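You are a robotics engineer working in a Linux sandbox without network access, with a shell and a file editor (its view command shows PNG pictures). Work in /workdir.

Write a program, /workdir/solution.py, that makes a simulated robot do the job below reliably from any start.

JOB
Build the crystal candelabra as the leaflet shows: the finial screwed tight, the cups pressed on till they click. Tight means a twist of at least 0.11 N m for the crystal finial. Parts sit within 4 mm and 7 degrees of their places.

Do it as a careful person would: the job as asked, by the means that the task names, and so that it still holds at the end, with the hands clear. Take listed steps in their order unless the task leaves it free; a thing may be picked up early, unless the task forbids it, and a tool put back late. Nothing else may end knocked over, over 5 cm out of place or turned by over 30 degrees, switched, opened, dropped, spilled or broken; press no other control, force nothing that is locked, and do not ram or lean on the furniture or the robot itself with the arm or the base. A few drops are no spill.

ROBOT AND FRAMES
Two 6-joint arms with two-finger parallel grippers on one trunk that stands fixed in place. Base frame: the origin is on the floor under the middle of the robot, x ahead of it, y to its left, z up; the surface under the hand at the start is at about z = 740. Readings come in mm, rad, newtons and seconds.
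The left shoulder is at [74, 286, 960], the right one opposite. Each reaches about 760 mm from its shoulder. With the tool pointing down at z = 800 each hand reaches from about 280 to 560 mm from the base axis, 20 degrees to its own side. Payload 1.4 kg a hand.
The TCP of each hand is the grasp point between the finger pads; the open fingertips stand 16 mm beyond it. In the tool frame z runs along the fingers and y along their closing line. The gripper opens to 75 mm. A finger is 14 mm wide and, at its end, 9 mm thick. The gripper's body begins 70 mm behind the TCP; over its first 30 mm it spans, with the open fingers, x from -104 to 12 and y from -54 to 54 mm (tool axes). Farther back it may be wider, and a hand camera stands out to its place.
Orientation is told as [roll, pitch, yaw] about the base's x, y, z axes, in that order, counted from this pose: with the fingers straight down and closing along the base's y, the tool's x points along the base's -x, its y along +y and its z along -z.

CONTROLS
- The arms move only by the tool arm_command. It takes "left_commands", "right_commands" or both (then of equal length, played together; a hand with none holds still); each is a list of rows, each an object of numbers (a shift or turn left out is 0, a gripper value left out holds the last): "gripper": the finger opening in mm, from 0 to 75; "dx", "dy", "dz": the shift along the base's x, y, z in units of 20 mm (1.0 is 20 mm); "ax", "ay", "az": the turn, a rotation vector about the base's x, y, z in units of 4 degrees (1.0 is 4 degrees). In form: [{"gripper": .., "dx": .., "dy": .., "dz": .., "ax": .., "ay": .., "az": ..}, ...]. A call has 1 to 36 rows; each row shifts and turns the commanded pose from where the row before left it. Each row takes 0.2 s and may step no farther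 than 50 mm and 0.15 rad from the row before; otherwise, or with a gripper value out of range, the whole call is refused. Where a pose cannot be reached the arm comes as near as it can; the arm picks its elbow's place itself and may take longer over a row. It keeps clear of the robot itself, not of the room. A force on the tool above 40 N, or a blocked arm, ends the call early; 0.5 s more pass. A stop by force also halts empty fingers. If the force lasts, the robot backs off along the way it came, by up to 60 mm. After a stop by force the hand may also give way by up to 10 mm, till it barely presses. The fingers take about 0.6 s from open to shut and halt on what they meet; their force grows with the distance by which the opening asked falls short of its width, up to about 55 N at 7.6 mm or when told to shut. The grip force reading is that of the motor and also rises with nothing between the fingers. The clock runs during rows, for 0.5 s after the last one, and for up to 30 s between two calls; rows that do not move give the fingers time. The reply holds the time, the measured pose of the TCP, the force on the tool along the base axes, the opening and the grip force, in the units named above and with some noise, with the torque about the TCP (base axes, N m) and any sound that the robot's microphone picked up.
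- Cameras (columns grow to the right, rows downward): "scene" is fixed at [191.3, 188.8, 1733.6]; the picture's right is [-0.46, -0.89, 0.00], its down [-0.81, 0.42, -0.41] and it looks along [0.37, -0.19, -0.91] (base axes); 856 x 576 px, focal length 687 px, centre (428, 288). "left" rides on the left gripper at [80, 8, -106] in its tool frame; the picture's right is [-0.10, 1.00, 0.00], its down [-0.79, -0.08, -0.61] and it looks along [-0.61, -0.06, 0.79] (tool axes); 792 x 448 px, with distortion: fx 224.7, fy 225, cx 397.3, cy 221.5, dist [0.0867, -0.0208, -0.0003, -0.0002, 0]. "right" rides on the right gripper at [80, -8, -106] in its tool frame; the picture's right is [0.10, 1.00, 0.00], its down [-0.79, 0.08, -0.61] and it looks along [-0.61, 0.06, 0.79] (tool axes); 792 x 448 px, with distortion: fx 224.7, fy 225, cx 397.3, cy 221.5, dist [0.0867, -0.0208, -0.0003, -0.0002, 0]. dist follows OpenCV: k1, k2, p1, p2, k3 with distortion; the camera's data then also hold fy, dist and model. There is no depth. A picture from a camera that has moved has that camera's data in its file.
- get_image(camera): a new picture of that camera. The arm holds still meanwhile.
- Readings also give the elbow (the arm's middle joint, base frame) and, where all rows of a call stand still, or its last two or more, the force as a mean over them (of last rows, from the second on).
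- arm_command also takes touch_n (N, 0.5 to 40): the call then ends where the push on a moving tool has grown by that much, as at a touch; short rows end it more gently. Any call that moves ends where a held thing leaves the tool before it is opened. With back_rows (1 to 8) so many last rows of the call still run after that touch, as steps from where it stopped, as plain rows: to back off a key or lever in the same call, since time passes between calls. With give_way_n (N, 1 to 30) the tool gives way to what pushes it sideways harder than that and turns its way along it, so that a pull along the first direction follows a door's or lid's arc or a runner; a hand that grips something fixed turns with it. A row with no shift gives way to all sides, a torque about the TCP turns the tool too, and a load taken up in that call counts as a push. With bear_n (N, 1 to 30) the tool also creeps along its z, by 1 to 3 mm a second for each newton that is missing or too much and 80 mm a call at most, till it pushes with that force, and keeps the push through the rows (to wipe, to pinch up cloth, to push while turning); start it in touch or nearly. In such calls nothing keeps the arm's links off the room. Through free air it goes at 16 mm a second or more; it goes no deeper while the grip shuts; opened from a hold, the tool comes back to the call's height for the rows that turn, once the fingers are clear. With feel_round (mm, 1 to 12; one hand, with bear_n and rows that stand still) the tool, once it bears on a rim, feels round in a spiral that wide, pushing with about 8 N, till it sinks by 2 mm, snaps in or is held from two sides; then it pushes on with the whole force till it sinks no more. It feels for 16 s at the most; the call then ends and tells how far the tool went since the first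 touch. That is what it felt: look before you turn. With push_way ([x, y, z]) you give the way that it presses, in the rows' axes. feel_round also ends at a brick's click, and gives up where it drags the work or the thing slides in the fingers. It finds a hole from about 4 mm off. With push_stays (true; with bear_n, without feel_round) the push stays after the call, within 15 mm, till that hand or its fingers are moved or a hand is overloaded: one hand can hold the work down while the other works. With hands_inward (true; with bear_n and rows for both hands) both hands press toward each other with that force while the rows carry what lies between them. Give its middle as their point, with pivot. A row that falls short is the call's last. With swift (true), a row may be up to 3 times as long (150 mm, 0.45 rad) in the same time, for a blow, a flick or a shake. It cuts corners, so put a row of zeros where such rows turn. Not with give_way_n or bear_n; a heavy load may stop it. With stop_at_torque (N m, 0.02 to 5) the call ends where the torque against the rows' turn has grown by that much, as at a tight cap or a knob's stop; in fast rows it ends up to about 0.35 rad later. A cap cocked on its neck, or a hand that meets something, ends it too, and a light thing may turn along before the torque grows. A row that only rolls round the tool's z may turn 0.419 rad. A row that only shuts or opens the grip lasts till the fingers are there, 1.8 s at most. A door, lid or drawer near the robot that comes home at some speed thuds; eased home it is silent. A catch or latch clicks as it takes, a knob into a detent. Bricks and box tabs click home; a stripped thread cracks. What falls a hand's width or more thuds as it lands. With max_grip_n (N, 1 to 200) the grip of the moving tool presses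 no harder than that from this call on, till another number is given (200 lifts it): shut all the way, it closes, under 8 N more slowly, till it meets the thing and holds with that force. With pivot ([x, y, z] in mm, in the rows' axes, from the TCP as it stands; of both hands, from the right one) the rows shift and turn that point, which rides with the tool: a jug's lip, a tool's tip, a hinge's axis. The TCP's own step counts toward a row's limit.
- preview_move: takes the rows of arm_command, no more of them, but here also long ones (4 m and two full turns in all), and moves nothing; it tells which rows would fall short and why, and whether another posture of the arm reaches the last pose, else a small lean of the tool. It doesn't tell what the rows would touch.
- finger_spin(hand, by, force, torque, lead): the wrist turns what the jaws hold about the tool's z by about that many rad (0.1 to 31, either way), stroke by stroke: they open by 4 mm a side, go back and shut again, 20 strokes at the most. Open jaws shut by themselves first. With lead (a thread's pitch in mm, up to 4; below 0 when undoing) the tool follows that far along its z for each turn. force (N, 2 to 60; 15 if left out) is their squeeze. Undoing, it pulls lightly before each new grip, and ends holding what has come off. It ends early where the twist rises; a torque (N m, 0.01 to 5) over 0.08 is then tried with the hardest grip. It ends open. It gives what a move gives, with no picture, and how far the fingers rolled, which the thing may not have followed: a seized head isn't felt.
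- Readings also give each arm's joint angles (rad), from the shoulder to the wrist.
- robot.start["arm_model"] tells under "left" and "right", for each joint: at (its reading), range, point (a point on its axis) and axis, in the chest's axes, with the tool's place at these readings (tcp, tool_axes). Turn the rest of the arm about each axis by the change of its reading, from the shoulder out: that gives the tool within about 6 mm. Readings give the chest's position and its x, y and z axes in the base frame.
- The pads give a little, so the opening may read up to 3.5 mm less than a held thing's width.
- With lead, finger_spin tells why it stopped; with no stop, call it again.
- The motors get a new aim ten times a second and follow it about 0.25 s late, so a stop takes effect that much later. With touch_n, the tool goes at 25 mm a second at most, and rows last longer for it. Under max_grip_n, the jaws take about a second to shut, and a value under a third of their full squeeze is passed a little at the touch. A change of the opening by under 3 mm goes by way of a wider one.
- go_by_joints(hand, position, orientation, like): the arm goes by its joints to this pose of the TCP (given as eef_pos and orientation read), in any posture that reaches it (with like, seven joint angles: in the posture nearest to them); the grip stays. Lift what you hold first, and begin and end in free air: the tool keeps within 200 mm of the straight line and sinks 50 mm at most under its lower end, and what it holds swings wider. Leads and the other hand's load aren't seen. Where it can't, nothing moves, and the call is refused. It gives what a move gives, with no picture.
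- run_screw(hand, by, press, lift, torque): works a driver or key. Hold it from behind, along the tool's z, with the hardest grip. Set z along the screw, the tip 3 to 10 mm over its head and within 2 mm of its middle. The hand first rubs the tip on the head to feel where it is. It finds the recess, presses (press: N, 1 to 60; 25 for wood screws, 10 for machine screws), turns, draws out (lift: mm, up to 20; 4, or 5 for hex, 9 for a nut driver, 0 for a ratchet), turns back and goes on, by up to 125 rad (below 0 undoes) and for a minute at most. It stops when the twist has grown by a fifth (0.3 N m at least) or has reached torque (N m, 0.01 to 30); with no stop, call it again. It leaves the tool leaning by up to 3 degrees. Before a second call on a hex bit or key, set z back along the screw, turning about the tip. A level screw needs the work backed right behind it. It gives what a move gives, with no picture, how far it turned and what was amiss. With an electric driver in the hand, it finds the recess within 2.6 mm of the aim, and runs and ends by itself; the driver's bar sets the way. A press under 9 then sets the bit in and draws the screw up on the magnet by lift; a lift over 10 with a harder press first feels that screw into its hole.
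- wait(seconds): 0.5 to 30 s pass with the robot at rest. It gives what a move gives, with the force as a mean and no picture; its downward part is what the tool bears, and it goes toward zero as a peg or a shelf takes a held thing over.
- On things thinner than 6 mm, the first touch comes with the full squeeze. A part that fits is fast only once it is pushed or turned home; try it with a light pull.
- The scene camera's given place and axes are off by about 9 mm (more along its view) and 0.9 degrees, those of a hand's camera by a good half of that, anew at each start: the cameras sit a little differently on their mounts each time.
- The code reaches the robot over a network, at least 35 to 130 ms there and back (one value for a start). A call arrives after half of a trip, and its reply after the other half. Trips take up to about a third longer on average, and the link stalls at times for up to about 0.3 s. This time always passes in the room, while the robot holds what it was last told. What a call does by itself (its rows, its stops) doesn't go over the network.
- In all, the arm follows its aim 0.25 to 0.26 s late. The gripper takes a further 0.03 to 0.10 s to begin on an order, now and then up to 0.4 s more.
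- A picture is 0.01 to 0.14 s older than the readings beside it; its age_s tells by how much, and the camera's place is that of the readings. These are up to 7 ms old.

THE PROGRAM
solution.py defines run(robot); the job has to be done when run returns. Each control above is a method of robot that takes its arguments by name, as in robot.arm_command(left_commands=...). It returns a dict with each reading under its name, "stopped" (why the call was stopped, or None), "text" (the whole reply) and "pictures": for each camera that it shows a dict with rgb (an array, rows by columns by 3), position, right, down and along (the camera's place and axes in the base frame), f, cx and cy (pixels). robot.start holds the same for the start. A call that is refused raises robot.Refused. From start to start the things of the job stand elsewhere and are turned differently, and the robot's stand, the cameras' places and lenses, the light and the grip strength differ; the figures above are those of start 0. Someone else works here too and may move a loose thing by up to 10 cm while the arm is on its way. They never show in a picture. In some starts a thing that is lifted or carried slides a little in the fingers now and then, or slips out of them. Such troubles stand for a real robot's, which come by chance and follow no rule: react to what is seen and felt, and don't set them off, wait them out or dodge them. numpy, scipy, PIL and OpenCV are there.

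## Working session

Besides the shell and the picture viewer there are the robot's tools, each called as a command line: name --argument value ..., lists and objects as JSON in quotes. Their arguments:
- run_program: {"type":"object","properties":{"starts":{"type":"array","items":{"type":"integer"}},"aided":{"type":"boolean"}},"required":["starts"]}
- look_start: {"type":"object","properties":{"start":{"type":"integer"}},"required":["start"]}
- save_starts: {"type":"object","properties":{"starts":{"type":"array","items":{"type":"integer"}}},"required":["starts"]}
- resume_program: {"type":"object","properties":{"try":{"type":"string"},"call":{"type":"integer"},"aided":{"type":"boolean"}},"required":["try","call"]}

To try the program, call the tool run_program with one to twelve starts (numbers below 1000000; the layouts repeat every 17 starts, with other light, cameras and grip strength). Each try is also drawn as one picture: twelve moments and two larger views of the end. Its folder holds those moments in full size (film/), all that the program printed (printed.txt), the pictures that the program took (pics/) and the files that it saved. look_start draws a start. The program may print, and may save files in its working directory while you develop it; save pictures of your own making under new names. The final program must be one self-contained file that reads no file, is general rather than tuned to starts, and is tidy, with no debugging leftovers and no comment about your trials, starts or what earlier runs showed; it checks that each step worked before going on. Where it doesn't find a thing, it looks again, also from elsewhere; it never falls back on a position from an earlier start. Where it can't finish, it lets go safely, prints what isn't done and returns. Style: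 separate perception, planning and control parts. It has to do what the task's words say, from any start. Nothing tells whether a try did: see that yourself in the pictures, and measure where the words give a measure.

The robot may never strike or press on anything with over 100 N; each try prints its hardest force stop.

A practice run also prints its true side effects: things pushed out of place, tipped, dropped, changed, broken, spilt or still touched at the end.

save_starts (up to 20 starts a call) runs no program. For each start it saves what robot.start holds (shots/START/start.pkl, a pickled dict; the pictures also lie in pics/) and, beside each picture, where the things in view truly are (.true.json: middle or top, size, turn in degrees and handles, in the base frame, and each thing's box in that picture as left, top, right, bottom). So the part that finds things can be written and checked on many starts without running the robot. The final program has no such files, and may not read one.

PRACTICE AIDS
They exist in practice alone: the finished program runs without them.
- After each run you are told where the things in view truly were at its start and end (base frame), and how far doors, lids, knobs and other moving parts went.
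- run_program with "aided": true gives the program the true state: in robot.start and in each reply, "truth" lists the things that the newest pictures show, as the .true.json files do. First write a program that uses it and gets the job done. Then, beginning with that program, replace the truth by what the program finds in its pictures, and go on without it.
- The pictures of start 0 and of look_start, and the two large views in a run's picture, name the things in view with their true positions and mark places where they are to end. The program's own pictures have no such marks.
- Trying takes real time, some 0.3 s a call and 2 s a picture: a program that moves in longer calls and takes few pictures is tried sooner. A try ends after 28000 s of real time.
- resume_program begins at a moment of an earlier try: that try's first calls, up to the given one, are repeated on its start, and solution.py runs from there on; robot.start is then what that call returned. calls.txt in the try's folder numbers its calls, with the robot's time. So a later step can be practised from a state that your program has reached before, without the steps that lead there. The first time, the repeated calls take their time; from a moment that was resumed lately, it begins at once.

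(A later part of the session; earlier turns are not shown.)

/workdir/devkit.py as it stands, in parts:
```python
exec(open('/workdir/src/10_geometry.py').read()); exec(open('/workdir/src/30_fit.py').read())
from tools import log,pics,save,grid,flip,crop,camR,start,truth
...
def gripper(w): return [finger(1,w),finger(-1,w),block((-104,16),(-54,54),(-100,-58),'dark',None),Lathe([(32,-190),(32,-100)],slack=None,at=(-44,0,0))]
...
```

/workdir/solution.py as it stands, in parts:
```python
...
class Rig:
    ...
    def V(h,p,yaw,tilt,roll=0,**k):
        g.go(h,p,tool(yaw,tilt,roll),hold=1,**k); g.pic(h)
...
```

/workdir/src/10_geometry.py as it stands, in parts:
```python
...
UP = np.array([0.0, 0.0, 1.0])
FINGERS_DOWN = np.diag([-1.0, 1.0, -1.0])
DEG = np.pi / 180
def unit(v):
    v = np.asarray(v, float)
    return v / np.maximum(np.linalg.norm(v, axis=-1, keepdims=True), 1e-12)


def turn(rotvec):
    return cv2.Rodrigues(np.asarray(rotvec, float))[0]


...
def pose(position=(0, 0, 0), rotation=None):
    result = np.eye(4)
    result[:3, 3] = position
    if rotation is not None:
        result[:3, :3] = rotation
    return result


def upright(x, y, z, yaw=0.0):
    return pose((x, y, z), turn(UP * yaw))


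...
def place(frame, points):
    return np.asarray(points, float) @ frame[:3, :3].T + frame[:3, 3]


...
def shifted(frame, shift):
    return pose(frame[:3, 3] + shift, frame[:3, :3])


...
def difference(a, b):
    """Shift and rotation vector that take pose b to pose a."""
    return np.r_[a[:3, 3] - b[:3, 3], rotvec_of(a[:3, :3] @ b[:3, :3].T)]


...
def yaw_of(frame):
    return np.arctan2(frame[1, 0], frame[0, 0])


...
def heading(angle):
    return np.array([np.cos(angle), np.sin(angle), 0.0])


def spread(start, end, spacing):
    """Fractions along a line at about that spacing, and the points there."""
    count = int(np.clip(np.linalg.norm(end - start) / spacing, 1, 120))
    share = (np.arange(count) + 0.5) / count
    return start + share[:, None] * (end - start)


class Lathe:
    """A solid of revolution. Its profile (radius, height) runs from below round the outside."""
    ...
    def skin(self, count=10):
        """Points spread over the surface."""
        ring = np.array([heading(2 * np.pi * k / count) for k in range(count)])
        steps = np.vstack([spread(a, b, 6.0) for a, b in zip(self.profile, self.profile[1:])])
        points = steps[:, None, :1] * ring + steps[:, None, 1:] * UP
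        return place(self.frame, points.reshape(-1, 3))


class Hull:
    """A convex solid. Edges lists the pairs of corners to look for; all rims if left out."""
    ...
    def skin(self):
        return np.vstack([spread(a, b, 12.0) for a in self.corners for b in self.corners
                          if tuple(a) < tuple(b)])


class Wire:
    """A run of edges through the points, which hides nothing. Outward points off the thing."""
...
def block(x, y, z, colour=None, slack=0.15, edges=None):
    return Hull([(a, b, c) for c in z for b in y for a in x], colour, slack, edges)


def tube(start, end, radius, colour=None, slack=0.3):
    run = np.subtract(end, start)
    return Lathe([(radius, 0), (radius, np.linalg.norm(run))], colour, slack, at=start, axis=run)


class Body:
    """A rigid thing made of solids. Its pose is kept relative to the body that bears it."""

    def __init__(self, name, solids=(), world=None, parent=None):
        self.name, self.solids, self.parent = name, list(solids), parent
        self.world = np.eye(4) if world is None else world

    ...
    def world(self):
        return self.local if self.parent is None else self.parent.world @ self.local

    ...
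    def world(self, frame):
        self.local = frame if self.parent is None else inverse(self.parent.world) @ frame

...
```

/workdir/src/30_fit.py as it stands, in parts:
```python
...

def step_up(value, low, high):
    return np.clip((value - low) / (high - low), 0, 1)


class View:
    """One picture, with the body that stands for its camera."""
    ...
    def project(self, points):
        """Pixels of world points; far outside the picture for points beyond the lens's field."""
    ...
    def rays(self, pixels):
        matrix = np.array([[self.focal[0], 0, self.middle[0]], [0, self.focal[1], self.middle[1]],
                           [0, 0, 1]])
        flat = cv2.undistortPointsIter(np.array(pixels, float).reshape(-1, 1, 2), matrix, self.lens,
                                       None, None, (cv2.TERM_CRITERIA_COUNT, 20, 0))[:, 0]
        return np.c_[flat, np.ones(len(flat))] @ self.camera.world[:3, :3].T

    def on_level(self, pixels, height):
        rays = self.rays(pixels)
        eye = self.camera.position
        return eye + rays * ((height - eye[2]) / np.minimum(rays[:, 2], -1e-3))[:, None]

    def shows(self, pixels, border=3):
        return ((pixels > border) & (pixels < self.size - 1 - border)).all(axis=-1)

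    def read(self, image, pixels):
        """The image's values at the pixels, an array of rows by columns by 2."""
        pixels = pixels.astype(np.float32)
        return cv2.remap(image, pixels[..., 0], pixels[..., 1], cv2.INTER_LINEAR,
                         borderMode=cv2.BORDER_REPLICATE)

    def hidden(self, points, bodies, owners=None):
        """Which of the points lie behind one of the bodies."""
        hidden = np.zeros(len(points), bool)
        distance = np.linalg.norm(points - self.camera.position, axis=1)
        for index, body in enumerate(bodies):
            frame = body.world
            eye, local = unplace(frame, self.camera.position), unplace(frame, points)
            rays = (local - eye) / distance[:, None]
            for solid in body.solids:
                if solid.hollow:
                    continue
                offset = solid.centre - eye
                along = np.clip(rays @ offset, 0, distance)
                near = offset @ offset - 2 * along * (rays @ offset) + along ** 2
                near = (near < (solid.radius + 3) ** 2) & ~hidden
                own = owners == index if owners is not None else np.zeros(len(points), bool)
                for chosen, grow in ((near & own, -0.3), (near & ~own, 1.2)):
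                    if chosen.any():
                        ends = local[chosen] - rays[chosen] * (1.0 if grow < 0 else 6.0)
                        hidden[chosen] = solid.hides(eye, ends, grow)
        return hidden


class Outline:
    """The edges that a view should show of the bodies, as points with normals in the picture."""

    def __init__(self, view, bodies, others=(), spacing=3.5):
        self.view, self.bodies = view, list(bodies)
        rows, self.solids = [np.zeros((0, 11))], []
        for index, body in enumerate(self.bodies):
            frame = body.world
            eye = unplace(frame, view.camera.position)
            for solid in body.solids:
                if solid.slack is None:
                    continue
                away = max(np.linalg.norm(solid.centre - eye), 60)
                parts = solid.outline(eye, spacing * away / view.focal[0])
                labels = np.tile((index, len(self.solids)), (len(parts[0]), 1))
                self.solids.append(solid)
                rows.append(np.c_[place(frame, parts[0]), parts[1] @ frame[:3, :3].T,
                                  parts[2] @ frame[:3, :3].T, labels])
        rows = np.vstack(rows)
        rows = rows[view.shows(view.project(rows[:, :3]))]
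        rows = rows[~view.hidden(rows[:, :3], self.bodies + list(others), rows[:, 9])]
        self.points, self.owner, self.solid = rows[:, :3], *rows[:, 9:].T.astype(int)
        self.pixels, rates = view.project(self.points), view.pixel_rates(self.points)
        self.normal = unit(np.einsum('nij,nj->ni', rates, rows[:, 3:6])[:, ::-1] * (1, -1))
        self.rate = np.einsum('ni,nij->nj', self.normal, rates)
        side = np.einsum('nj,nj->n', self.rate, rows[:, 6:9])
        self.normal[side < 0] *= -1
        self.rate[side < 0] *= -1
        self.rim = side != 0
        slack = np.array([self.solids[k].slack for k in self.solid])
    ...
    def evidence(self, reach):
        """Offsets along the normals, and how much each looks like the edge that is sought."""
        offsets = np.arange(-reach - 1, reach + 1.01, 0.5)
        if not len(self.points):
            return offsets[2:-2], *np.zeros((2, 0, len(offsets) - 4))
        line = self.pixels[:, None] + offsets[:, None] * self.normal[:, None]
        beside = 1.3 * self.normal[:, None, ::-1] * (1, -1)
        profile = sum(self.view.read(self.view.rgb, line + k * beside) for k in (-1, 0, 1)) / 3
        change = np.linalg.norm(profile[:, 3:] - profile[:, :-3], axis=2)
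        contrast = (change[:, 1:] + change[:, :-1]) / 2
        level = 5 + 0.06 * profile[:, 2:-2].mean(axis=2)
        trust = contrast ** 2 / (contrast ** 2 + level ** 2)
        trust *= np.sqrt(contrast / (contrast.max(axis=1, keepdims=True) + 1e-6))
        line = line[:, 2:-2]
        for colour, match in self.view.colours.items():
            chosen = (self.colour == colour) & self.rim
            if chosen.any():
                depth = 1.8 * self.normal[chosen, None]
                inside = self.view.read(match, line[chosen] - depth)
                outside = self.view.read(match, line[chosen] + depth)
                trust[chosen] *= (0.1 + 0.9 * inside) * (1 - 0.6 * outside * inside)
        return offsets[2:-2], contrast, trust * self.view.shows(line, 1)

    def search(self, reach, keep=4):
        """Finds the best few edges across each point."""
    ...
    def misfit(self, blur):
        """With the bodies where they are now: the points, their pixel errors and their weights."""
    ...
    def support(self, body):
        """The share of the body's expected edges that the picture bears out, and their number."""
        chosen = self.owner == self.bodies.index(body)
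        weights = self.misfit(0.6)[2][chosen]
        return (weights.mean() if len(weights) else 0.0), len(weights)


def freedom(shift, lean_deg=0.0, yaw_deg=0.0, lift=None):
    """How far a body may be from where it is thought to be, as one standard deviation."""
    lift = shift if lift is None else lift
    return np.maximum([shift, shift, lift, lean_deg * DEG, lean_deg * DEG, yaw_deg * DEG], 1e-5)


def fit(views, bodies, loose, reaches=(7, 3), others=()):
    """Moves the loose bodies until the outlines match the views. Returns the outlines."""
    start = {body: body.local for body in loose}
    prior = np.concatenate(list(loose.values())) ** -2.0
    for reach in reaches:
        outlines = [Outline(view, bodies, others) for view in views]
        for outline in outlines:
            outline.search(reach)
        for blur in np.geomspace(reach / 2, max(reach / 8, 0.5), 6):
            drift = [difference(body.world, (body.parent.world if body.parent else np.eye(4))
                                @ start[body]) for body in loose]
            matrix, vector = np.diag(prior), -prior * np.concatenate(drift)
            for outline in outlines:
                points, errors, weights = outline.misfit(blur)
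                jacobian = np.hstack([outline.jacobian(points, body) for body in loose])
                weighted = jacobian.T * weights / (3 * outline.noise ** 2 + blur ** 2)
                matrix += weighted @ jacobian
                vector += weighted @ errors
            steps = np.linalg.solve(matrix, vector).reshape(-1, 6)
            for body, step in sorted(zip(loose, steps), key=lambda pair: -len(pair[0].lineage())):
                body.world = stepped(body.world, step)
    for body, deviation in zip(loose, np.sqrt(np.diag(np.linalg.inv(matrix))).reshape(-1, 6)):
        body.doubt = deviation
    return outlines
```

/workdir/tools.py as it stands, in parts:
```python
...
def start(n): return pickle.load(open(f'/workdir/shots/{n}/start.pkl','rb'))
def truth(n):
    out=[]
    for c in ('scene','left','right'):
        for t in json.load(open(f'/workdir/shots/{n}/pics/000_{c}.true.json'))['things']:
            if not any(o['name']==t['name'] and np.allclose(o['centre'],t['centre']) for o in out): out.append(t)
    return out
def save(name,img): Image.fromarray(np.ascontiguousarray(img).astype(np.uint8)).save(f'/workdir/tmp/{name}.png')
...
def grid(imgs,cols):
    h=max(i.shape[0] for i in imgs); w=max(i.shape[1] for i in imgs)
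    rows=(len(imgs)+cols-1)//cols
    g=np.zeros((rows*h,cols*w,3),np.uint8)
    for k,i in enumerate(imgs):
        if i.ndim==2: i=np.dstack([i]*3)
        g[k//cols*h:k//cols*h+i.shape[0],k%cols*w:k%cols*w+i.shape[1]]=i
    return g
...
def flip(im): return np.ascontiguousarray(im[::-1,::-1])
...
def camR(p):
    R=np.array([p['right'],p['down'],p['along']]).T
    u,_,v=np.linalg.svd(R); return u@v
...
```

View /workdir/tmp/a.png

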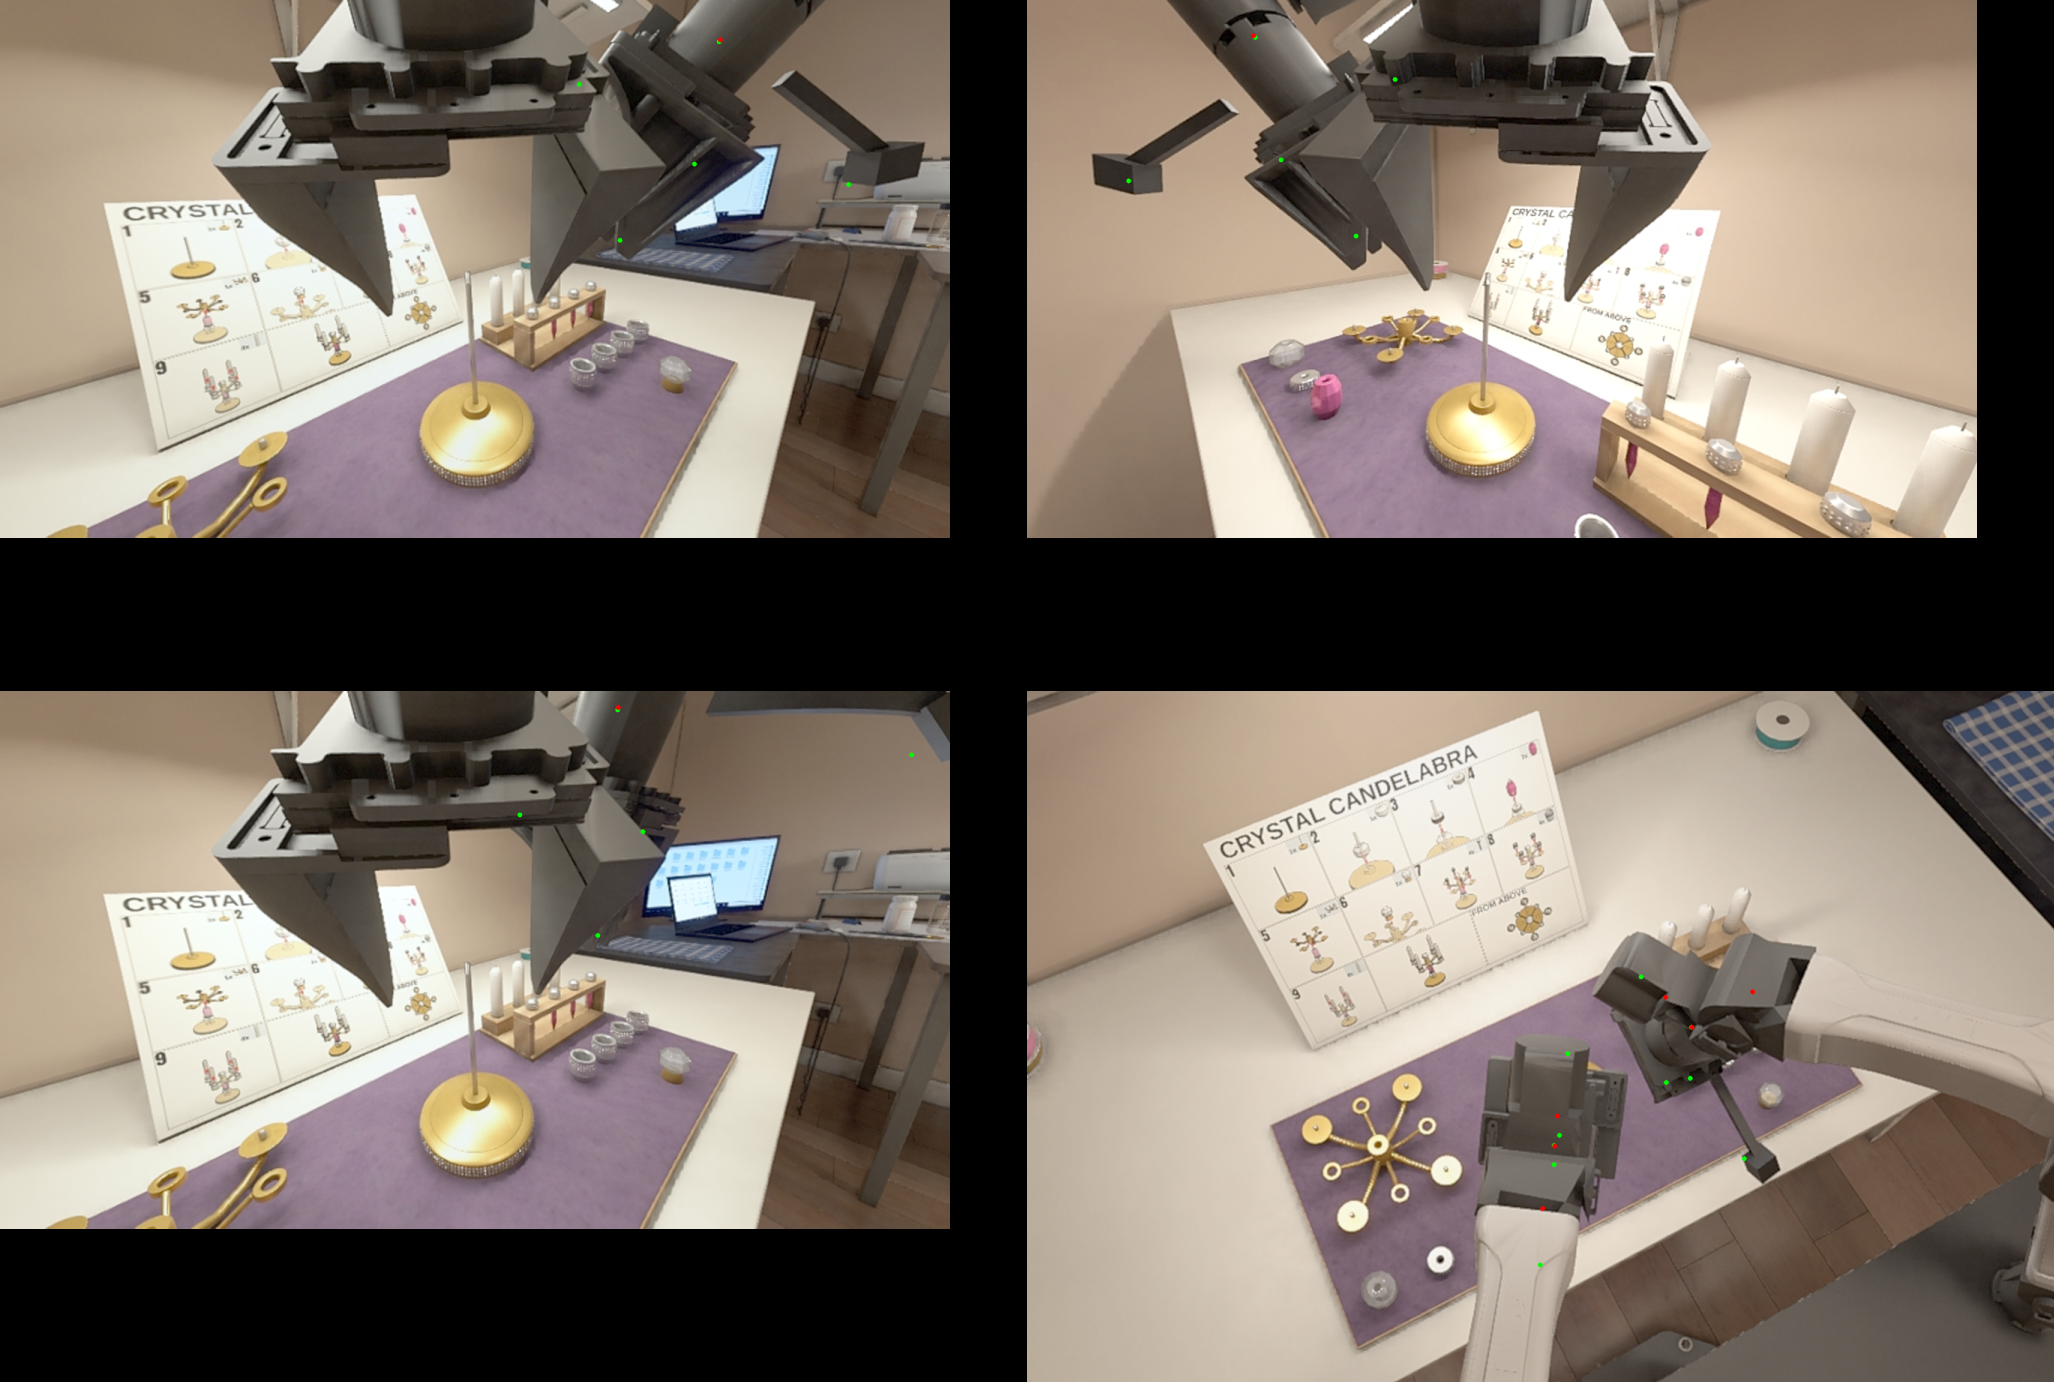

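```bash
cd /workdir; export OMP_NUM_THREADS=1 OPENBLAS_NUM_THREADS=1; df -h /workdir | tail -1; ls runs/005_start0/pics | head -5; head -5 runs/005_start0/calls.txt | cut -c1-200; cat > t3.py <<'E'
from devkit import *
out=[]
for n,c in ((1,'left'),(3,'left'),(7,'right'),(1003,'left'),(1008,'right'),(12,'left')):
    p=start(n)['pictures'][c]; v=View(p,Body('c')); C=v.colours
    m=C['felt'][...,None]*(0,0,150)+C['gold'][...,None]*(255,200,0)+C['pink'][...,None]*(255,0,80)+(C['pale']*(1-C['dark']))[...,None]*(0,160,120)+(C['wood']*(1-C['gold']))[...,None]*(140,50,0)
    out+=[flip(p['rgb'])[110:350],flip(np.clip(m,0,255).astype(np.uint8))[110:350]]
save('a',grid(out,2))
E
python3 t3.py
```

```text
/dev/vda        252G  1.7G   80G   3% /
000_left.json
000_left.png
000_right.json
000_right.png
000_scene.json
1 0.1 s get_image
2 0.3 s get_image
3 2.8 s arm_command
4 4.2 s arm_command
5 6.5 s arm_command
```

View /workdir/tmp/a.png

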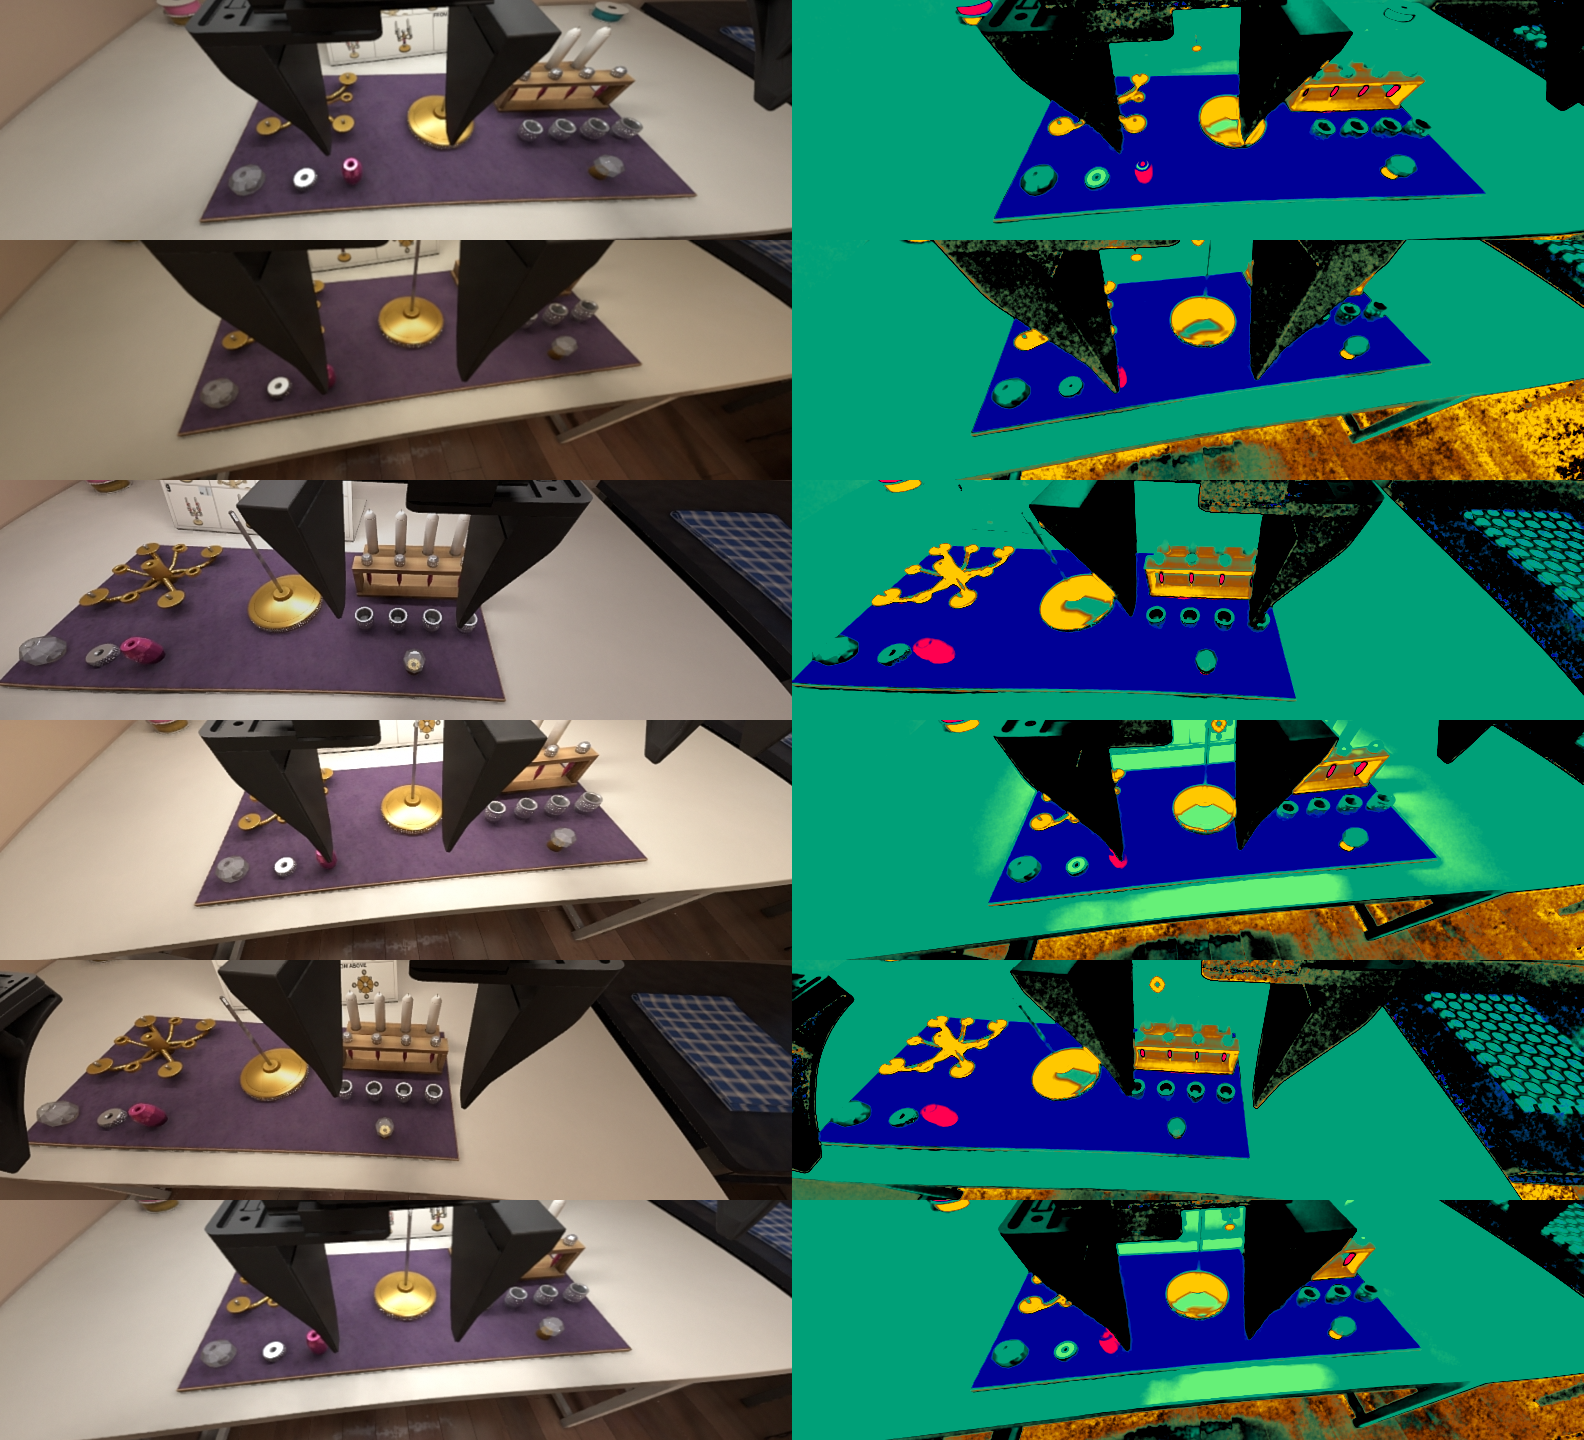

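```bash
cd /workdir; cat > src/20_kit.py <<'E'
# ========================================================== the kit and the grippers


class Kind:
    """A kind of part: its shape, standing on the origin, and how a hand holds it.

    The fingers close on its axis at grip_height, grip_depth beyond the TCP. Its width there is
    width. In the kit it stands shelf above the mat and sunk deep in the rack.
    """

    def __init__(self, name, solids, count=1, width=0.0, grip_height=0.0, grip_depth=4.0,
                 squeeze=20.0, shelf=0.0, sunk=0.0, yaw_period=None):
        self.name, self.solids, self.count, self.width = name, solids, count, width
        self.grip_height, self.grip_depth, self.squeeze = grip_height, grip_depth, squeeze
        self.shelf, self.sunk, self.yaw_period = shelf, sunk, yaw_period
        self.skin = np.vstack([solid.skin() for solid in solids])
        self.radius = np.linalg.norm(self.skin[:, :2], axis=1).max()
        self.height = self.skin[:, 2].max()
        self.envelope = prism(self.radius, 0, self.height)

    def body(self, world):
        return Body(self.name, self.solids, world, kind=self)


PAN_RADIUS, PAN_HEIGHT, PIN_HEIGHT = 85.0, 26.4, 32.7
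RING_RADIUS, RING_HEIGHT = 62.0, 31.0
COLLAR_HEIGHT, ROD_HEIGHT = 34.5, 180.0
MAT_SIZE = np.array([295.7, 696.0])


def crown_solids():
    solids = [Lathe([(0, 0), (12.6, 0), (12.6, 43.5), (0, 43.5)], 'gold')]
    arm = [(10, 16), (37.8, 4.6), (58.8, 4.1), (77.9, 8.9), (87.7, 22.7)]
    branch = [(10, 11.9), (29.9, 16.3), (51.5, 28.2)]
    for quarter in range(4):
        out, between = heading(quarter * np.pi / 2), heading((quarter + 0.5) * np.pi / 2)
        solids += [
            Lathe([(0, 24.9), (17.4, 24.9), (17.4, PAN_HEIGHT), (0, PAN_HEIGHT)], 'gold',
                  at=out * PAN_RADIUS),
            Lathe([(2.8, PAN_HEIGHT), (2.8, PIN_HEIGHT), (0, PIN_HEIGHT)], slack=0.3,
                  at=out * PAN_RADIUS),
            Lathe([(0, 25.1), (10.2, 25.1), (10.2, RING_HEIGHT), (0, RING_HEIGHT)], 'gold',
                  at=between * RING_RADIUS)]
        for way, line, radius in ((out, arm, 3.4), (between, branch, 2.2)):
            points = [way * r + UP * z for r, z in line]
            solids += [tube(a, b, radius, 'gold') for a, b in zip(points, points[1:])]
    return solids


MAT = [block(MAT_SIZE[0] * np.array([-0.5, 0.5]), MAT_SIZE[1] * np.array([-0.5, 0.5]), (-1.5, 0),
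             'felt', edges=[(4, 5), (5, 7), (7, 6), (6, 4)])]
RACK = Kind('rack', [
    block((-15.8, 15.8), (-106, 106), (60.1, 69.9), 'wood'),
    block((-15.8, 96.3), (-106, 106), (0, 8.3), 'wood'),
    block((-15.8, 15.8), (-106, -96.8), (8.3, 60.1), 'wood'),
    block((-15.8, 15.8), (96.8, 106), (8.3, 60.1), 'wood'),
    block((52.8, 96.3), (-106, 106), (8.3, 31.5), 'wood')], yaw_period=2 * np.pi)
FOOT = Kind('foot', [
    Lathe([(0, 0), (60, 0), (60, 13.7), (56.5, 16.2), (52.7, 18.5), (16.9, 24.9),
           (11.7, COLLAR_HEIGHT), (0, COLLAR_HEIGHT)], 'gold'),
    Lathe([(2.9, COLLAR_HEIGHT), (2.9, 168), (2.7, 168), (2.7, 178), (1.6, ROD_HEIGHT),
           (0, ROD_HEIGHT)])])
BALL = Kind('crystal ball bead', [
    Lathe([(0, 0), (10.7, 0), (19.6, 10.3), (19.6, 23.7), (10.7, 34), (0, 34)], 'pale', 0.5)],
    width=39, grip_height=17)
SPACER = Kind('rhinestone spacer', [
    Lathe([(0, 0), (14.1, 0), (14.1, 13), (5, 13), (0, 13)], 'pale', 0.3, creases=(2, 3))],
    width=28.5, grip_height=10, grip_depth=11)
BARREL = Kind('pink barrel bead', [
    Lathe([(0, 0), (9.7, 0), (14.1, 12.4), (14.1, 31.6), (9.7, 44), (0, 44)], 'pink', 0.3)],
    width=28, grip_height=22)
CROWN = Kind('crown', crown_solids(), width=25, grip_height=37, grip_depth=7, squeeze=40,
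             yaw_period=np.pi / 2)
FINIAL = Kind('crystal finial', [
    Lathe([(0, 0), (10.7, 0), (8.8, 16.8)], 'gold'),
    Lathe([(8.8, 16.8), (14.6, 20), (14.6, 32), (8.4, 39), (0, 39)], 'pale', 0.6)],
    width=29.5, grip_height=26)
DROP = Kind('pink crystal drop', [
    Lathe([(0, 0), (4.5, 17.2), (3.2, 58.1)], 'pink', 0.3),
    Lathe([(0, 58.1), (9.1, 58.1), (9.1, 69.5), (4.5, 74), (0, 74)], 'pale', 0.3)],
    count=4, width=18, grip_height=68, grip_depth=11, shelf=12, sunk=58)
CUP = Kind('candle cup', [
    Lathe([(0, 0), (10.8, 0), (14.5, 11.3), (14.5, 32), (12.1, 32), (0, 32)], 'pale', 0.25,
          creases=(3, 4))], count=4, width=29, grip_height=21, squeeze=45)
CANDLE = Kind('white taper candle', [
    Lathe([(0, 0), (10.6, 0), (10.6, 101.9), (4.8, 110), (0, 110)], 'pale')],
    count=4, width=21, grip_height=58, shelf=8, sunk=24)
BEADS = (BALL, SPACER, BARREL)

FULL_OPENING = 75.0


class Gripper(Body):
    """A hand with its fingers and its camera. Its frame is the tool frame."""

    def __init__(self, side, world, camera_world):
        super().__init__(side, [block((-104, 14), (-54, 54), (-100, -62), slack=None),
                                block((-80, -8), (-36, 36), (-290, -100), slack=None),
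                                block((-8, 100), (-16, 16), (-130, -112), slack=None)], world)
        self.camera = Body('camera', [block((-22, 22), (-16, 16), (-32, 3), slack=None)],
                           camera_world, self)
        self.fingers = [Body('finger', self._finger(sign), parent=self) for sign in (1, -1)]
        self.rail = Body('rail', [Wire([(2.1, y if side == 'right' else -y, -71.2) for y in (2, 20)],
                                       UP, 'dark')], world, self)
        self.open_to(FULL_OPENING)

    @staticmethod
    def _finger(sign):
        mirror = np.array([1, sign, 1])
        corners = [(x, y, z) for x, thick, z in ((7, 7, 16), (-8, 7, 14), (7, 25, -50), (7, 25, -70),
                                                 (-82, 25, -70)) for y in (0, thick)]
        edges = (([(5.5, 3, 14.8), (5.8, 7.4, -11), (6.4, 22.2, -48.1)], (0, 1, 0)),
                 ([(-7, -0.1, 13.2), (-17.3, -0.1, 2), (-36.2, 1.1, -19.4)], (0, -1, 0)),
                 ([(5.6, 0.2, 15.8), (5.6, 2.6, 15.8)], (0, 0, 1)))
        return [Hull(corners * mirror, slack=None)] + [
            Wire(points * mirror, outward * mirror, 'dark') for points, outward in edges]

    def open_to(self, width):
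        for finger, sign in zip(self.fingers, (1, -1)):
            finger.local = pose((0, sign * width / 2, 0))

    @property
    def pieces(self):
        return [self, self.camera] + self.fingers


E
python3 - <<'E'
s=open('src/10_geometry.py').read()
s=s.replace('''def tube(start''','''def prism(radius, low, high):
    return Hull([heading(k * np.pi / 6) * radius * 1.035 + UP * z for k in range(12)
                 for z in (low, high)])


def tube(start''')
s=s.replace('''    def __init__(self, name, solids=(), world=None, parent=None):
        self.name, self.solids, self.parent = name, list(solids), parent
''','''    def __init__(self, name, solids=(), world=None, parent=None, kind=None):
        self.name, self.solids, self.parent, self.kind = name, list(solids), parent, kind
        self.doubt = np.zeros(6)
''')
s=s.replace('''        steps = np.vstack([spread(a, b, 6.0) for a, b in zip(self.profile, self.profile[1:])])
''','''        steps = np.vstack([self.profile] + [spread(a, b, 8.0) for a, b in
                                            zip(self.profile, self.profile[1:])])
        ring = ring[:1] * 0 if self.profile[:, 0].max() < 3.5 else ring
''')
s=s.replace('''        return np.vstack([spread(a, b, 12.0) for a in self.corners for b in self.corners
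                          if tuple(a) < tuple(b)])''','''        lines = [spread(a, b, 16.0) for a in self.corners for b in self.corners
                 if tuple(a) < tuple(b)]
        return np.vstack([self.corners] + lines)''')
open('src/10_geometry.py','w').write(s)
s=open('src/30_fit.py').read()
s=s.replace("trust[chosen] *= (0.1 + 0.9 * inside) * (1 - 0.6 * outside * inside)","trust[chosen] *= (0.1 + 0.9 * inside) * (1 - SAME_COLOUR.get(colour, 0.6) * outside * inside)")
s=s.replace('''def step_up(''','''# How much it counts against an edge that the same colour goes on beyond it.
SAME_COLOUR = {'dark': 0.97, 'pale': 0.3}


def step_up(''',1)
s=s.replace('''        for index, body in enumerate(bodies):
            frame = body.world
''','''        for index, body in enumerate(bodies):
            if body is self.camera:
                continue
            frame = body.world
''')
open('src/30_fit.py','w').write(s)
E
cat > src/35_find.py <<'E'
def mean_support(outlines, body):
    """How well all the views together bear the body out, from 0 to 1."""
    shares, counts = np.array([outline.support(body) for outline in outlines]).T
    return shares @ counts / (counts.sum() + 8)


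def calibrate_mount(gripper, views):
    """Finds where the camera truly sits on the hand, from the outlines of the open fingers."""
    camera, marks = gripper.camera, gripper.fingers + [gripper.rail]
    stated, results = camera.local, []
    for x, z in ((0, 0), (-7, 0), (7, 0), (0, -9), (0, 9), (-7, 9), (7, 9), (-7, -9), (7, -9)):
        camera.local = shifted(stated, (x, 0, z))
        outlines = fit(views, marks, {camera: freedom(6, 0.4, 0.4)}, (40, 20, 10, 4), clear=True)
        results.append((min(mean_support(outlines, mark) for mark in marks), camera.local))
    camera.local = pose(max(results, key=lambda result: result[0])[1][:3, 3], stated[:3, :3])
    outlines = fit(views, marks, {camera: freedom(6, 0.4, 0.4)}, (5, 3), clear=True)
    return min(mean_support(outlines, finger) for finger in gripper.fingers)


def rough_mat(views, height):
    """The mat's pose from the largest patch of felt in the views, or None."""
    points = []
    for view in views:
        mask = cv2.morphologyEx(np.uint8(view.colours['felt'] > 0.6), cv2.MORPH_OPEN, np.ones((5, 5)))
        count, labels, stats, _ = cv2.connectedComponentsWithStats(mask)
        areas = stats[:, cv2.CC_STAT_AREA] * (np.arange(count) > 0)
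        rows, columns = np.nonzero(np.isin(labels, np.nonzero(areas > max(areas.max() / 6, 1500))))
        if len(rows):
            points.append(view.on_level(np.c_[columns, rows][::23], height)[:, :2])
    if not points:
        return None
    points = np.vstack(points)
    best = (0, None)
    for yaw in np.arange(-90, 90, 3) * DEG:
        along = points @ turn(UP * yaw)[:2, :2]
        middle = np.percentile(along, (0.5, 99.5), axis=0).mean(axis=0)
        inside = step_up(MAT_SIZE / 2 - np.abs(along - middle), -25, 15).min(axis=1).mean()
        if inside > best[0]:
            best = (inside, upright(*turn(UP * yaw)[:2, :2] @ middle, height, yaw))
    return best[1]


def sweep(view, body, places, blind, tolerance):
    """For the body shifted to each place: how many of its rim's points the view bears out,
    and how many it should show."""
    found, expected = np.zeros((2, len(places)))
    home = body.world
    tiles = np.unique(np.round(places[:, :2] / 80), axis=0, return_inverse=True)[1].ravel()
    for tile in np.unique(tiles):
        chosen = np.nonzero(tiles == tile)[0]
        body.world = pose(places[chosen].mean(axis=0), home[:3, :3])
        outline = Outline(view, [body], spacing=4)
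        rim = np.nonzero(outline.rim & (outline.colour != ''))[0]
        rim = rim[::len(rim) // 70 + 1]
        if not len(rim):
            continue
        pixels = view.project(outline.points[rim] + (places[chosen] - body.position)[:, None])
        across = outline.normal[rim] * (1 + tolerance * np.linalg.norm(outline.rate[rim], axis=1))[:, None]
        inner, outer = view.read(view.rgb, pixels - across), view.read(view.rgb, pixels + across)
        contrast = ((inner - outer) ** 2).sum(axis=2)
        trust = contrast / (contrast + (8 + 0.1 * inner.mean(axis=2)) ** 2)
        for colour in set(outline.colour[rim]):
            mine = outline.colour[rim] == colour
            inside = view.read(view.colours[colour], (pixels - across)[:, mine])
            outside = view.read(view.colours[colour], (pixels + across)[:, mine])
            trust[:, mine] *= inside * (1 - 0.7 * outside)
        seen = view.shows(pixels) * (1 - view.read(blind, pixels))
        found[chosen], expected[chosen] = (trust * seen).sum(axis=1), seen.sum(axis=1)
    body.world = home
    return found, expected


def blind_spots(view, bodies):
    """An image that is 1 where one of the bodies stands before the mat."""
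    step = 4
    pixels = np.stack(np.meshgrid(*(np.arange(0, n, step) + 1.5 for n in view.size)), -1)
    ends = view.camera.position + 2000 * unit(view.rays(pixels))
    hidden = view.hidden(ends, bodies).reshape(pixels.shape[:2])
    return cv2.resize(np.float32(hidden), tuple(view.size))


def candidates(views, blinds, kind, floor, others, area=None):
    """Bodies of the kind, standing upright, that the views bear out, each with its score.

    They are sought within the area, a half length and width about the floor's origin.
    """
    step = float(np.clip(kind.radius / 12, 3, 7))
    area = MAT_SIZE / 2 + 40 if area is None else area
    x, y = np.meshgrid(*(np.arange(-half, half, step) for half in area))
    places = place(floor, np.c_[x.ravel(), y.ravel(), np.full(x.size, kind.shelf)])
    core = max(kind.solids[:2], key=lambda solid: solid.profile[:, 0].max()) if kind is not RACK \
        and kind is not CROWN else kind.solids[0]
    likely = np.zeros(len(places), bool)
    for view in views:
        pixels = view.project(places + UP * core.centre[2])[None]
        match = cv2.dilate(view.colours[core.colour], np.ones((3, 3)))
        for start in range(0, len(places), 30000):
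            chunk = pixels[:, start:start + 30000]
            likely[start:start + 30000] |= ((view.read(match, chunk) > 0.3) & view.shows(chunk))[0]
    places, guesses = places[likely], []
    turns = np.arange(0, kind.yaw_period, 1.1 * step / kind.radius) if kind.yaw_period else [0]
    for yaw in turns if len(places) else ():
        body = kind.body(floor @ upright(0, 0, 0, yaw))
        found, expected = np.sum([sweep(view, body, places, blind, 0.55 * step)
                                  for view, blind in zip(views, blinds)], axis=0)
        scores = found / (expected + 12)
        guesses += [(scores[i], pose(places[i], body.world[:3, :3]))
                    for i in np.argsort(-scores)[:400 // len(turns) + 10]]
    results = []
    for score, frame in sorted(guesses, key=lambda guess: -guess[0]):
        if len(results) >= 2 * kind.count + 4 or score < 0.15:
            break
        if all(np.linalg.norm(frame[:3, 3] - body.position) > kind.radius / 2 for _, body in results):
            body = kind.body(frame)
            loose = {body: freedom(step, 0, 5 if kind.yaw_period else 0, lift=0)}
            outlines = fit(views, [body], loose, (6, 3), others)
            results.append(((score + mean_support(outlines, body)) / 2, body))
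    return results


E
cat > build.py <<'E'
import glob,sys
src=''.join(open(f).read().rstrip('\n')+'\n\n\n' for f in sorted(glob.glob('/workdir/src/*.py'))).rstrip('\n')+'\n'
open('/workdir/app.py','w').write(src)
if 'final' in sys.argv: open('/workdir/solution.py','w').write(src)
elif 'dev' in sys.argv: open('/workdir/solution.py','w').write(open('/workdir/devrun.py').read())
E
python3 - <<'E'
s=open('/workdir/src/30_fit.py').read()
s=s.replace('''    def __init__(self, view, bodies, others=(), spacing=3.5):
''','''    def __init__(self, view, bodies, others=(), spacing=3.5, clear=False):
''')
s=s.replace('''        rows = rows[~view.hidden(rows[:, :3], self.bodies + list(others), rows[:, 9])]
''','''        if not clear:
            rows = rows[~view.hidden(rows[:, :3], self.bodies + list(others), rows[:, 9])]
''')
s=s.replace('''def fit(views, bodies, loose, reaches=(7, 3), others=()):
    """Moves the loose bodies until the outlines match the views. Returns the outlines."""''','''def fit(views, bodies, loose, reaches=(7, 3), others=(), clear=False):
    """Moves the loose bodies until the outlines match the views. Returns the outlines.

    The others only hide things. With clear, nothing does.
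    """''')
s=s.replace("outlines = [Outline(view, bodies, others) for view in views]","outlines = [Outline(view, bodies, others, clear=clear) for view in views]")
open('/workdir/src/30_fit.py','w').write(s)
E
python3 build.py; cat > t5.py <<'E'
from app import *
from tools import start,truth,camR,save,grid
import glob,time,sys
np.set_printoptions(precision=2,suppress=True,linewidth=170)
def toolpose(rd,h): return pose(rd[h+'_eef_pos'],Rotation.from_euler('xyz',rd[h+'_orientation']).as_matrix()@FINGERS_DOWN)
for n in sorted(int(f.split('/')[1]) for f in glob.glob('shots/*/start.pkl')):
    s=start(n); V=[]; line=f'{n} '; t=time.time()
    for c in('left','right'):
        p=s['pictures'][c]; g=Gripper(c,toolpose(s,c),pose(p['position'],camR(p))); M=g.camera.local; v=View(p,g.camera); V.append(v)
        q=calibrate_mount(g,[v]); line+=f'{q:.2f} {np.round(difference(g.camera.local,M)/np.r_[1,1,1,DEG,DEG,DEG],1)} '
    m=rough_mat(V,745); f=[x for x in truth(n) if 'foot' in x['name']][0]
    print(line,'mat',np.round(m[:3,3]-f['centre'])[:2],round(yaw_of(m)/DEG),round(time.time()-t,1))
E
export OMP_NUM_THREADS=1 OPENBLAS_NUM_THREADS=1; python3 t5.py
```

```text
0 0.48 [-3.7 -5.3  0.6 -0.   0.2  0. ] 0.42 [ 3.6 -3.5  0.3 -0.1  0.1 -0.1]  mat [-11. -30.] -3 2.2
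1 0.55 [-4.6 -2.8 -3.4  0.3  0.  -0.1] 0.62 [ 0.7 -0.5  2.1  0.2 -0.3 -0.1]  mat [-31.  14.] -3 1.9
2 0.51 [ 4.3  2.3 -0.2  0.2  0.3 -0.1] 0.64 [ 4.   3.3  3.   0.3  0.2 -0.2]  mat [  86. -529.] 15 1.7
3 0.66 [-11.8  -1.4  11.4   0.1   0.3   0. ] 0.59 [-1.1 -1.9 -2.8  0.2 -0.1 -0.1]  mat [12.  4.] 6 1.9
4 0.56 [ 1.4  3.5  2.8  0.1 -0.4 -0.1] 0.65 [-5.5 -3.3 13.8  0.1  0.3  0. ]  mat [  22. -419.] 33 1.4Traceback (most recent call last):
  File "/workdir/t5.py", line 12, in <module>
    print(line,'mat',np.round(m[:3,3]-f['centre'])[:2],round(yaw_of(m)/DEG),round(time.time()-t,1))
                              ~^^^^^^
TypeError: 'NoneType' object is not subscriptable
```

```bash
cd /workdir; export OMP_NUM_THREADS=1 OPENBLAS_NUM_THREADS=1; cat > dv.py <<'E'
from app import *
from tools import start,truth,camR,save,grid,flip,crop
import glob,time,sys,pickle
np.set_printoptions(precision=2,suppress=True,linewidth=170)
U=np.r_[1,1,1,DEG,DEG,DEG]
def toolpose(rd,h): return pose(rd[h+'_eef_pos'],Rotation.from_euler('xyz',rd[h+'_orientation']).as_matrix()@FINGERS_DOWN)
def paint(o,k=2,box=None):
    im=cv2.resize(o.view.rgb.astype(np.uint8),None,fx=k,fy=k,interpolation=cv2.INTER_CUBIC)
    pts,e,w=o.misfit(.6)
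    for (u,v),ww in zip(o.view.project(pts),w): cv2.circle(im,(int((u+.5)*k*8-4),int((v+.5)*k*8-4)),8,(0,255,0) if ww>.4 else (255,60,60),-1,cv2.LINE_AA,3)
    if box: im=im[max(box[1],0)*k:box[3]*k,max(box[0],0)*k:box[2]*k]
    return flip(im)
def draw(view,bodies,others=(),k=2,box=None,clear=False):
    o=Outline(view,bodies,others,clear=clear); o.search(3); return paint(o,k,box)
E
cat > t3.py <<'E'
from dv import *
out=[]
for n,c in ((0,'left'),(0,'right')):
    s=start(n);p=s['pictures'][c]; g=Gripper(c,toolpose(s,c),pose(p['position'],camR(p))); v=View(p,g.camera); calibrate_mount(g,[v])
    out.append(draw(v,g.fingers+[g.rail],box=(200,160,596,384),clear=True))
for n,c in ((2,'right'),(5,'left'),(5,'right'),(4,'right')):
    p=start(n)['pictures'][c]; v=View(p,Body('c')); out+=[flip(np.where(v.colours['felt'][...,None]>.6,(0,255,0),p['rgb']).astype(np.uint8))]
save('a',grid(out,2))
E
python3 t3.py
```

```text
(no output)
```

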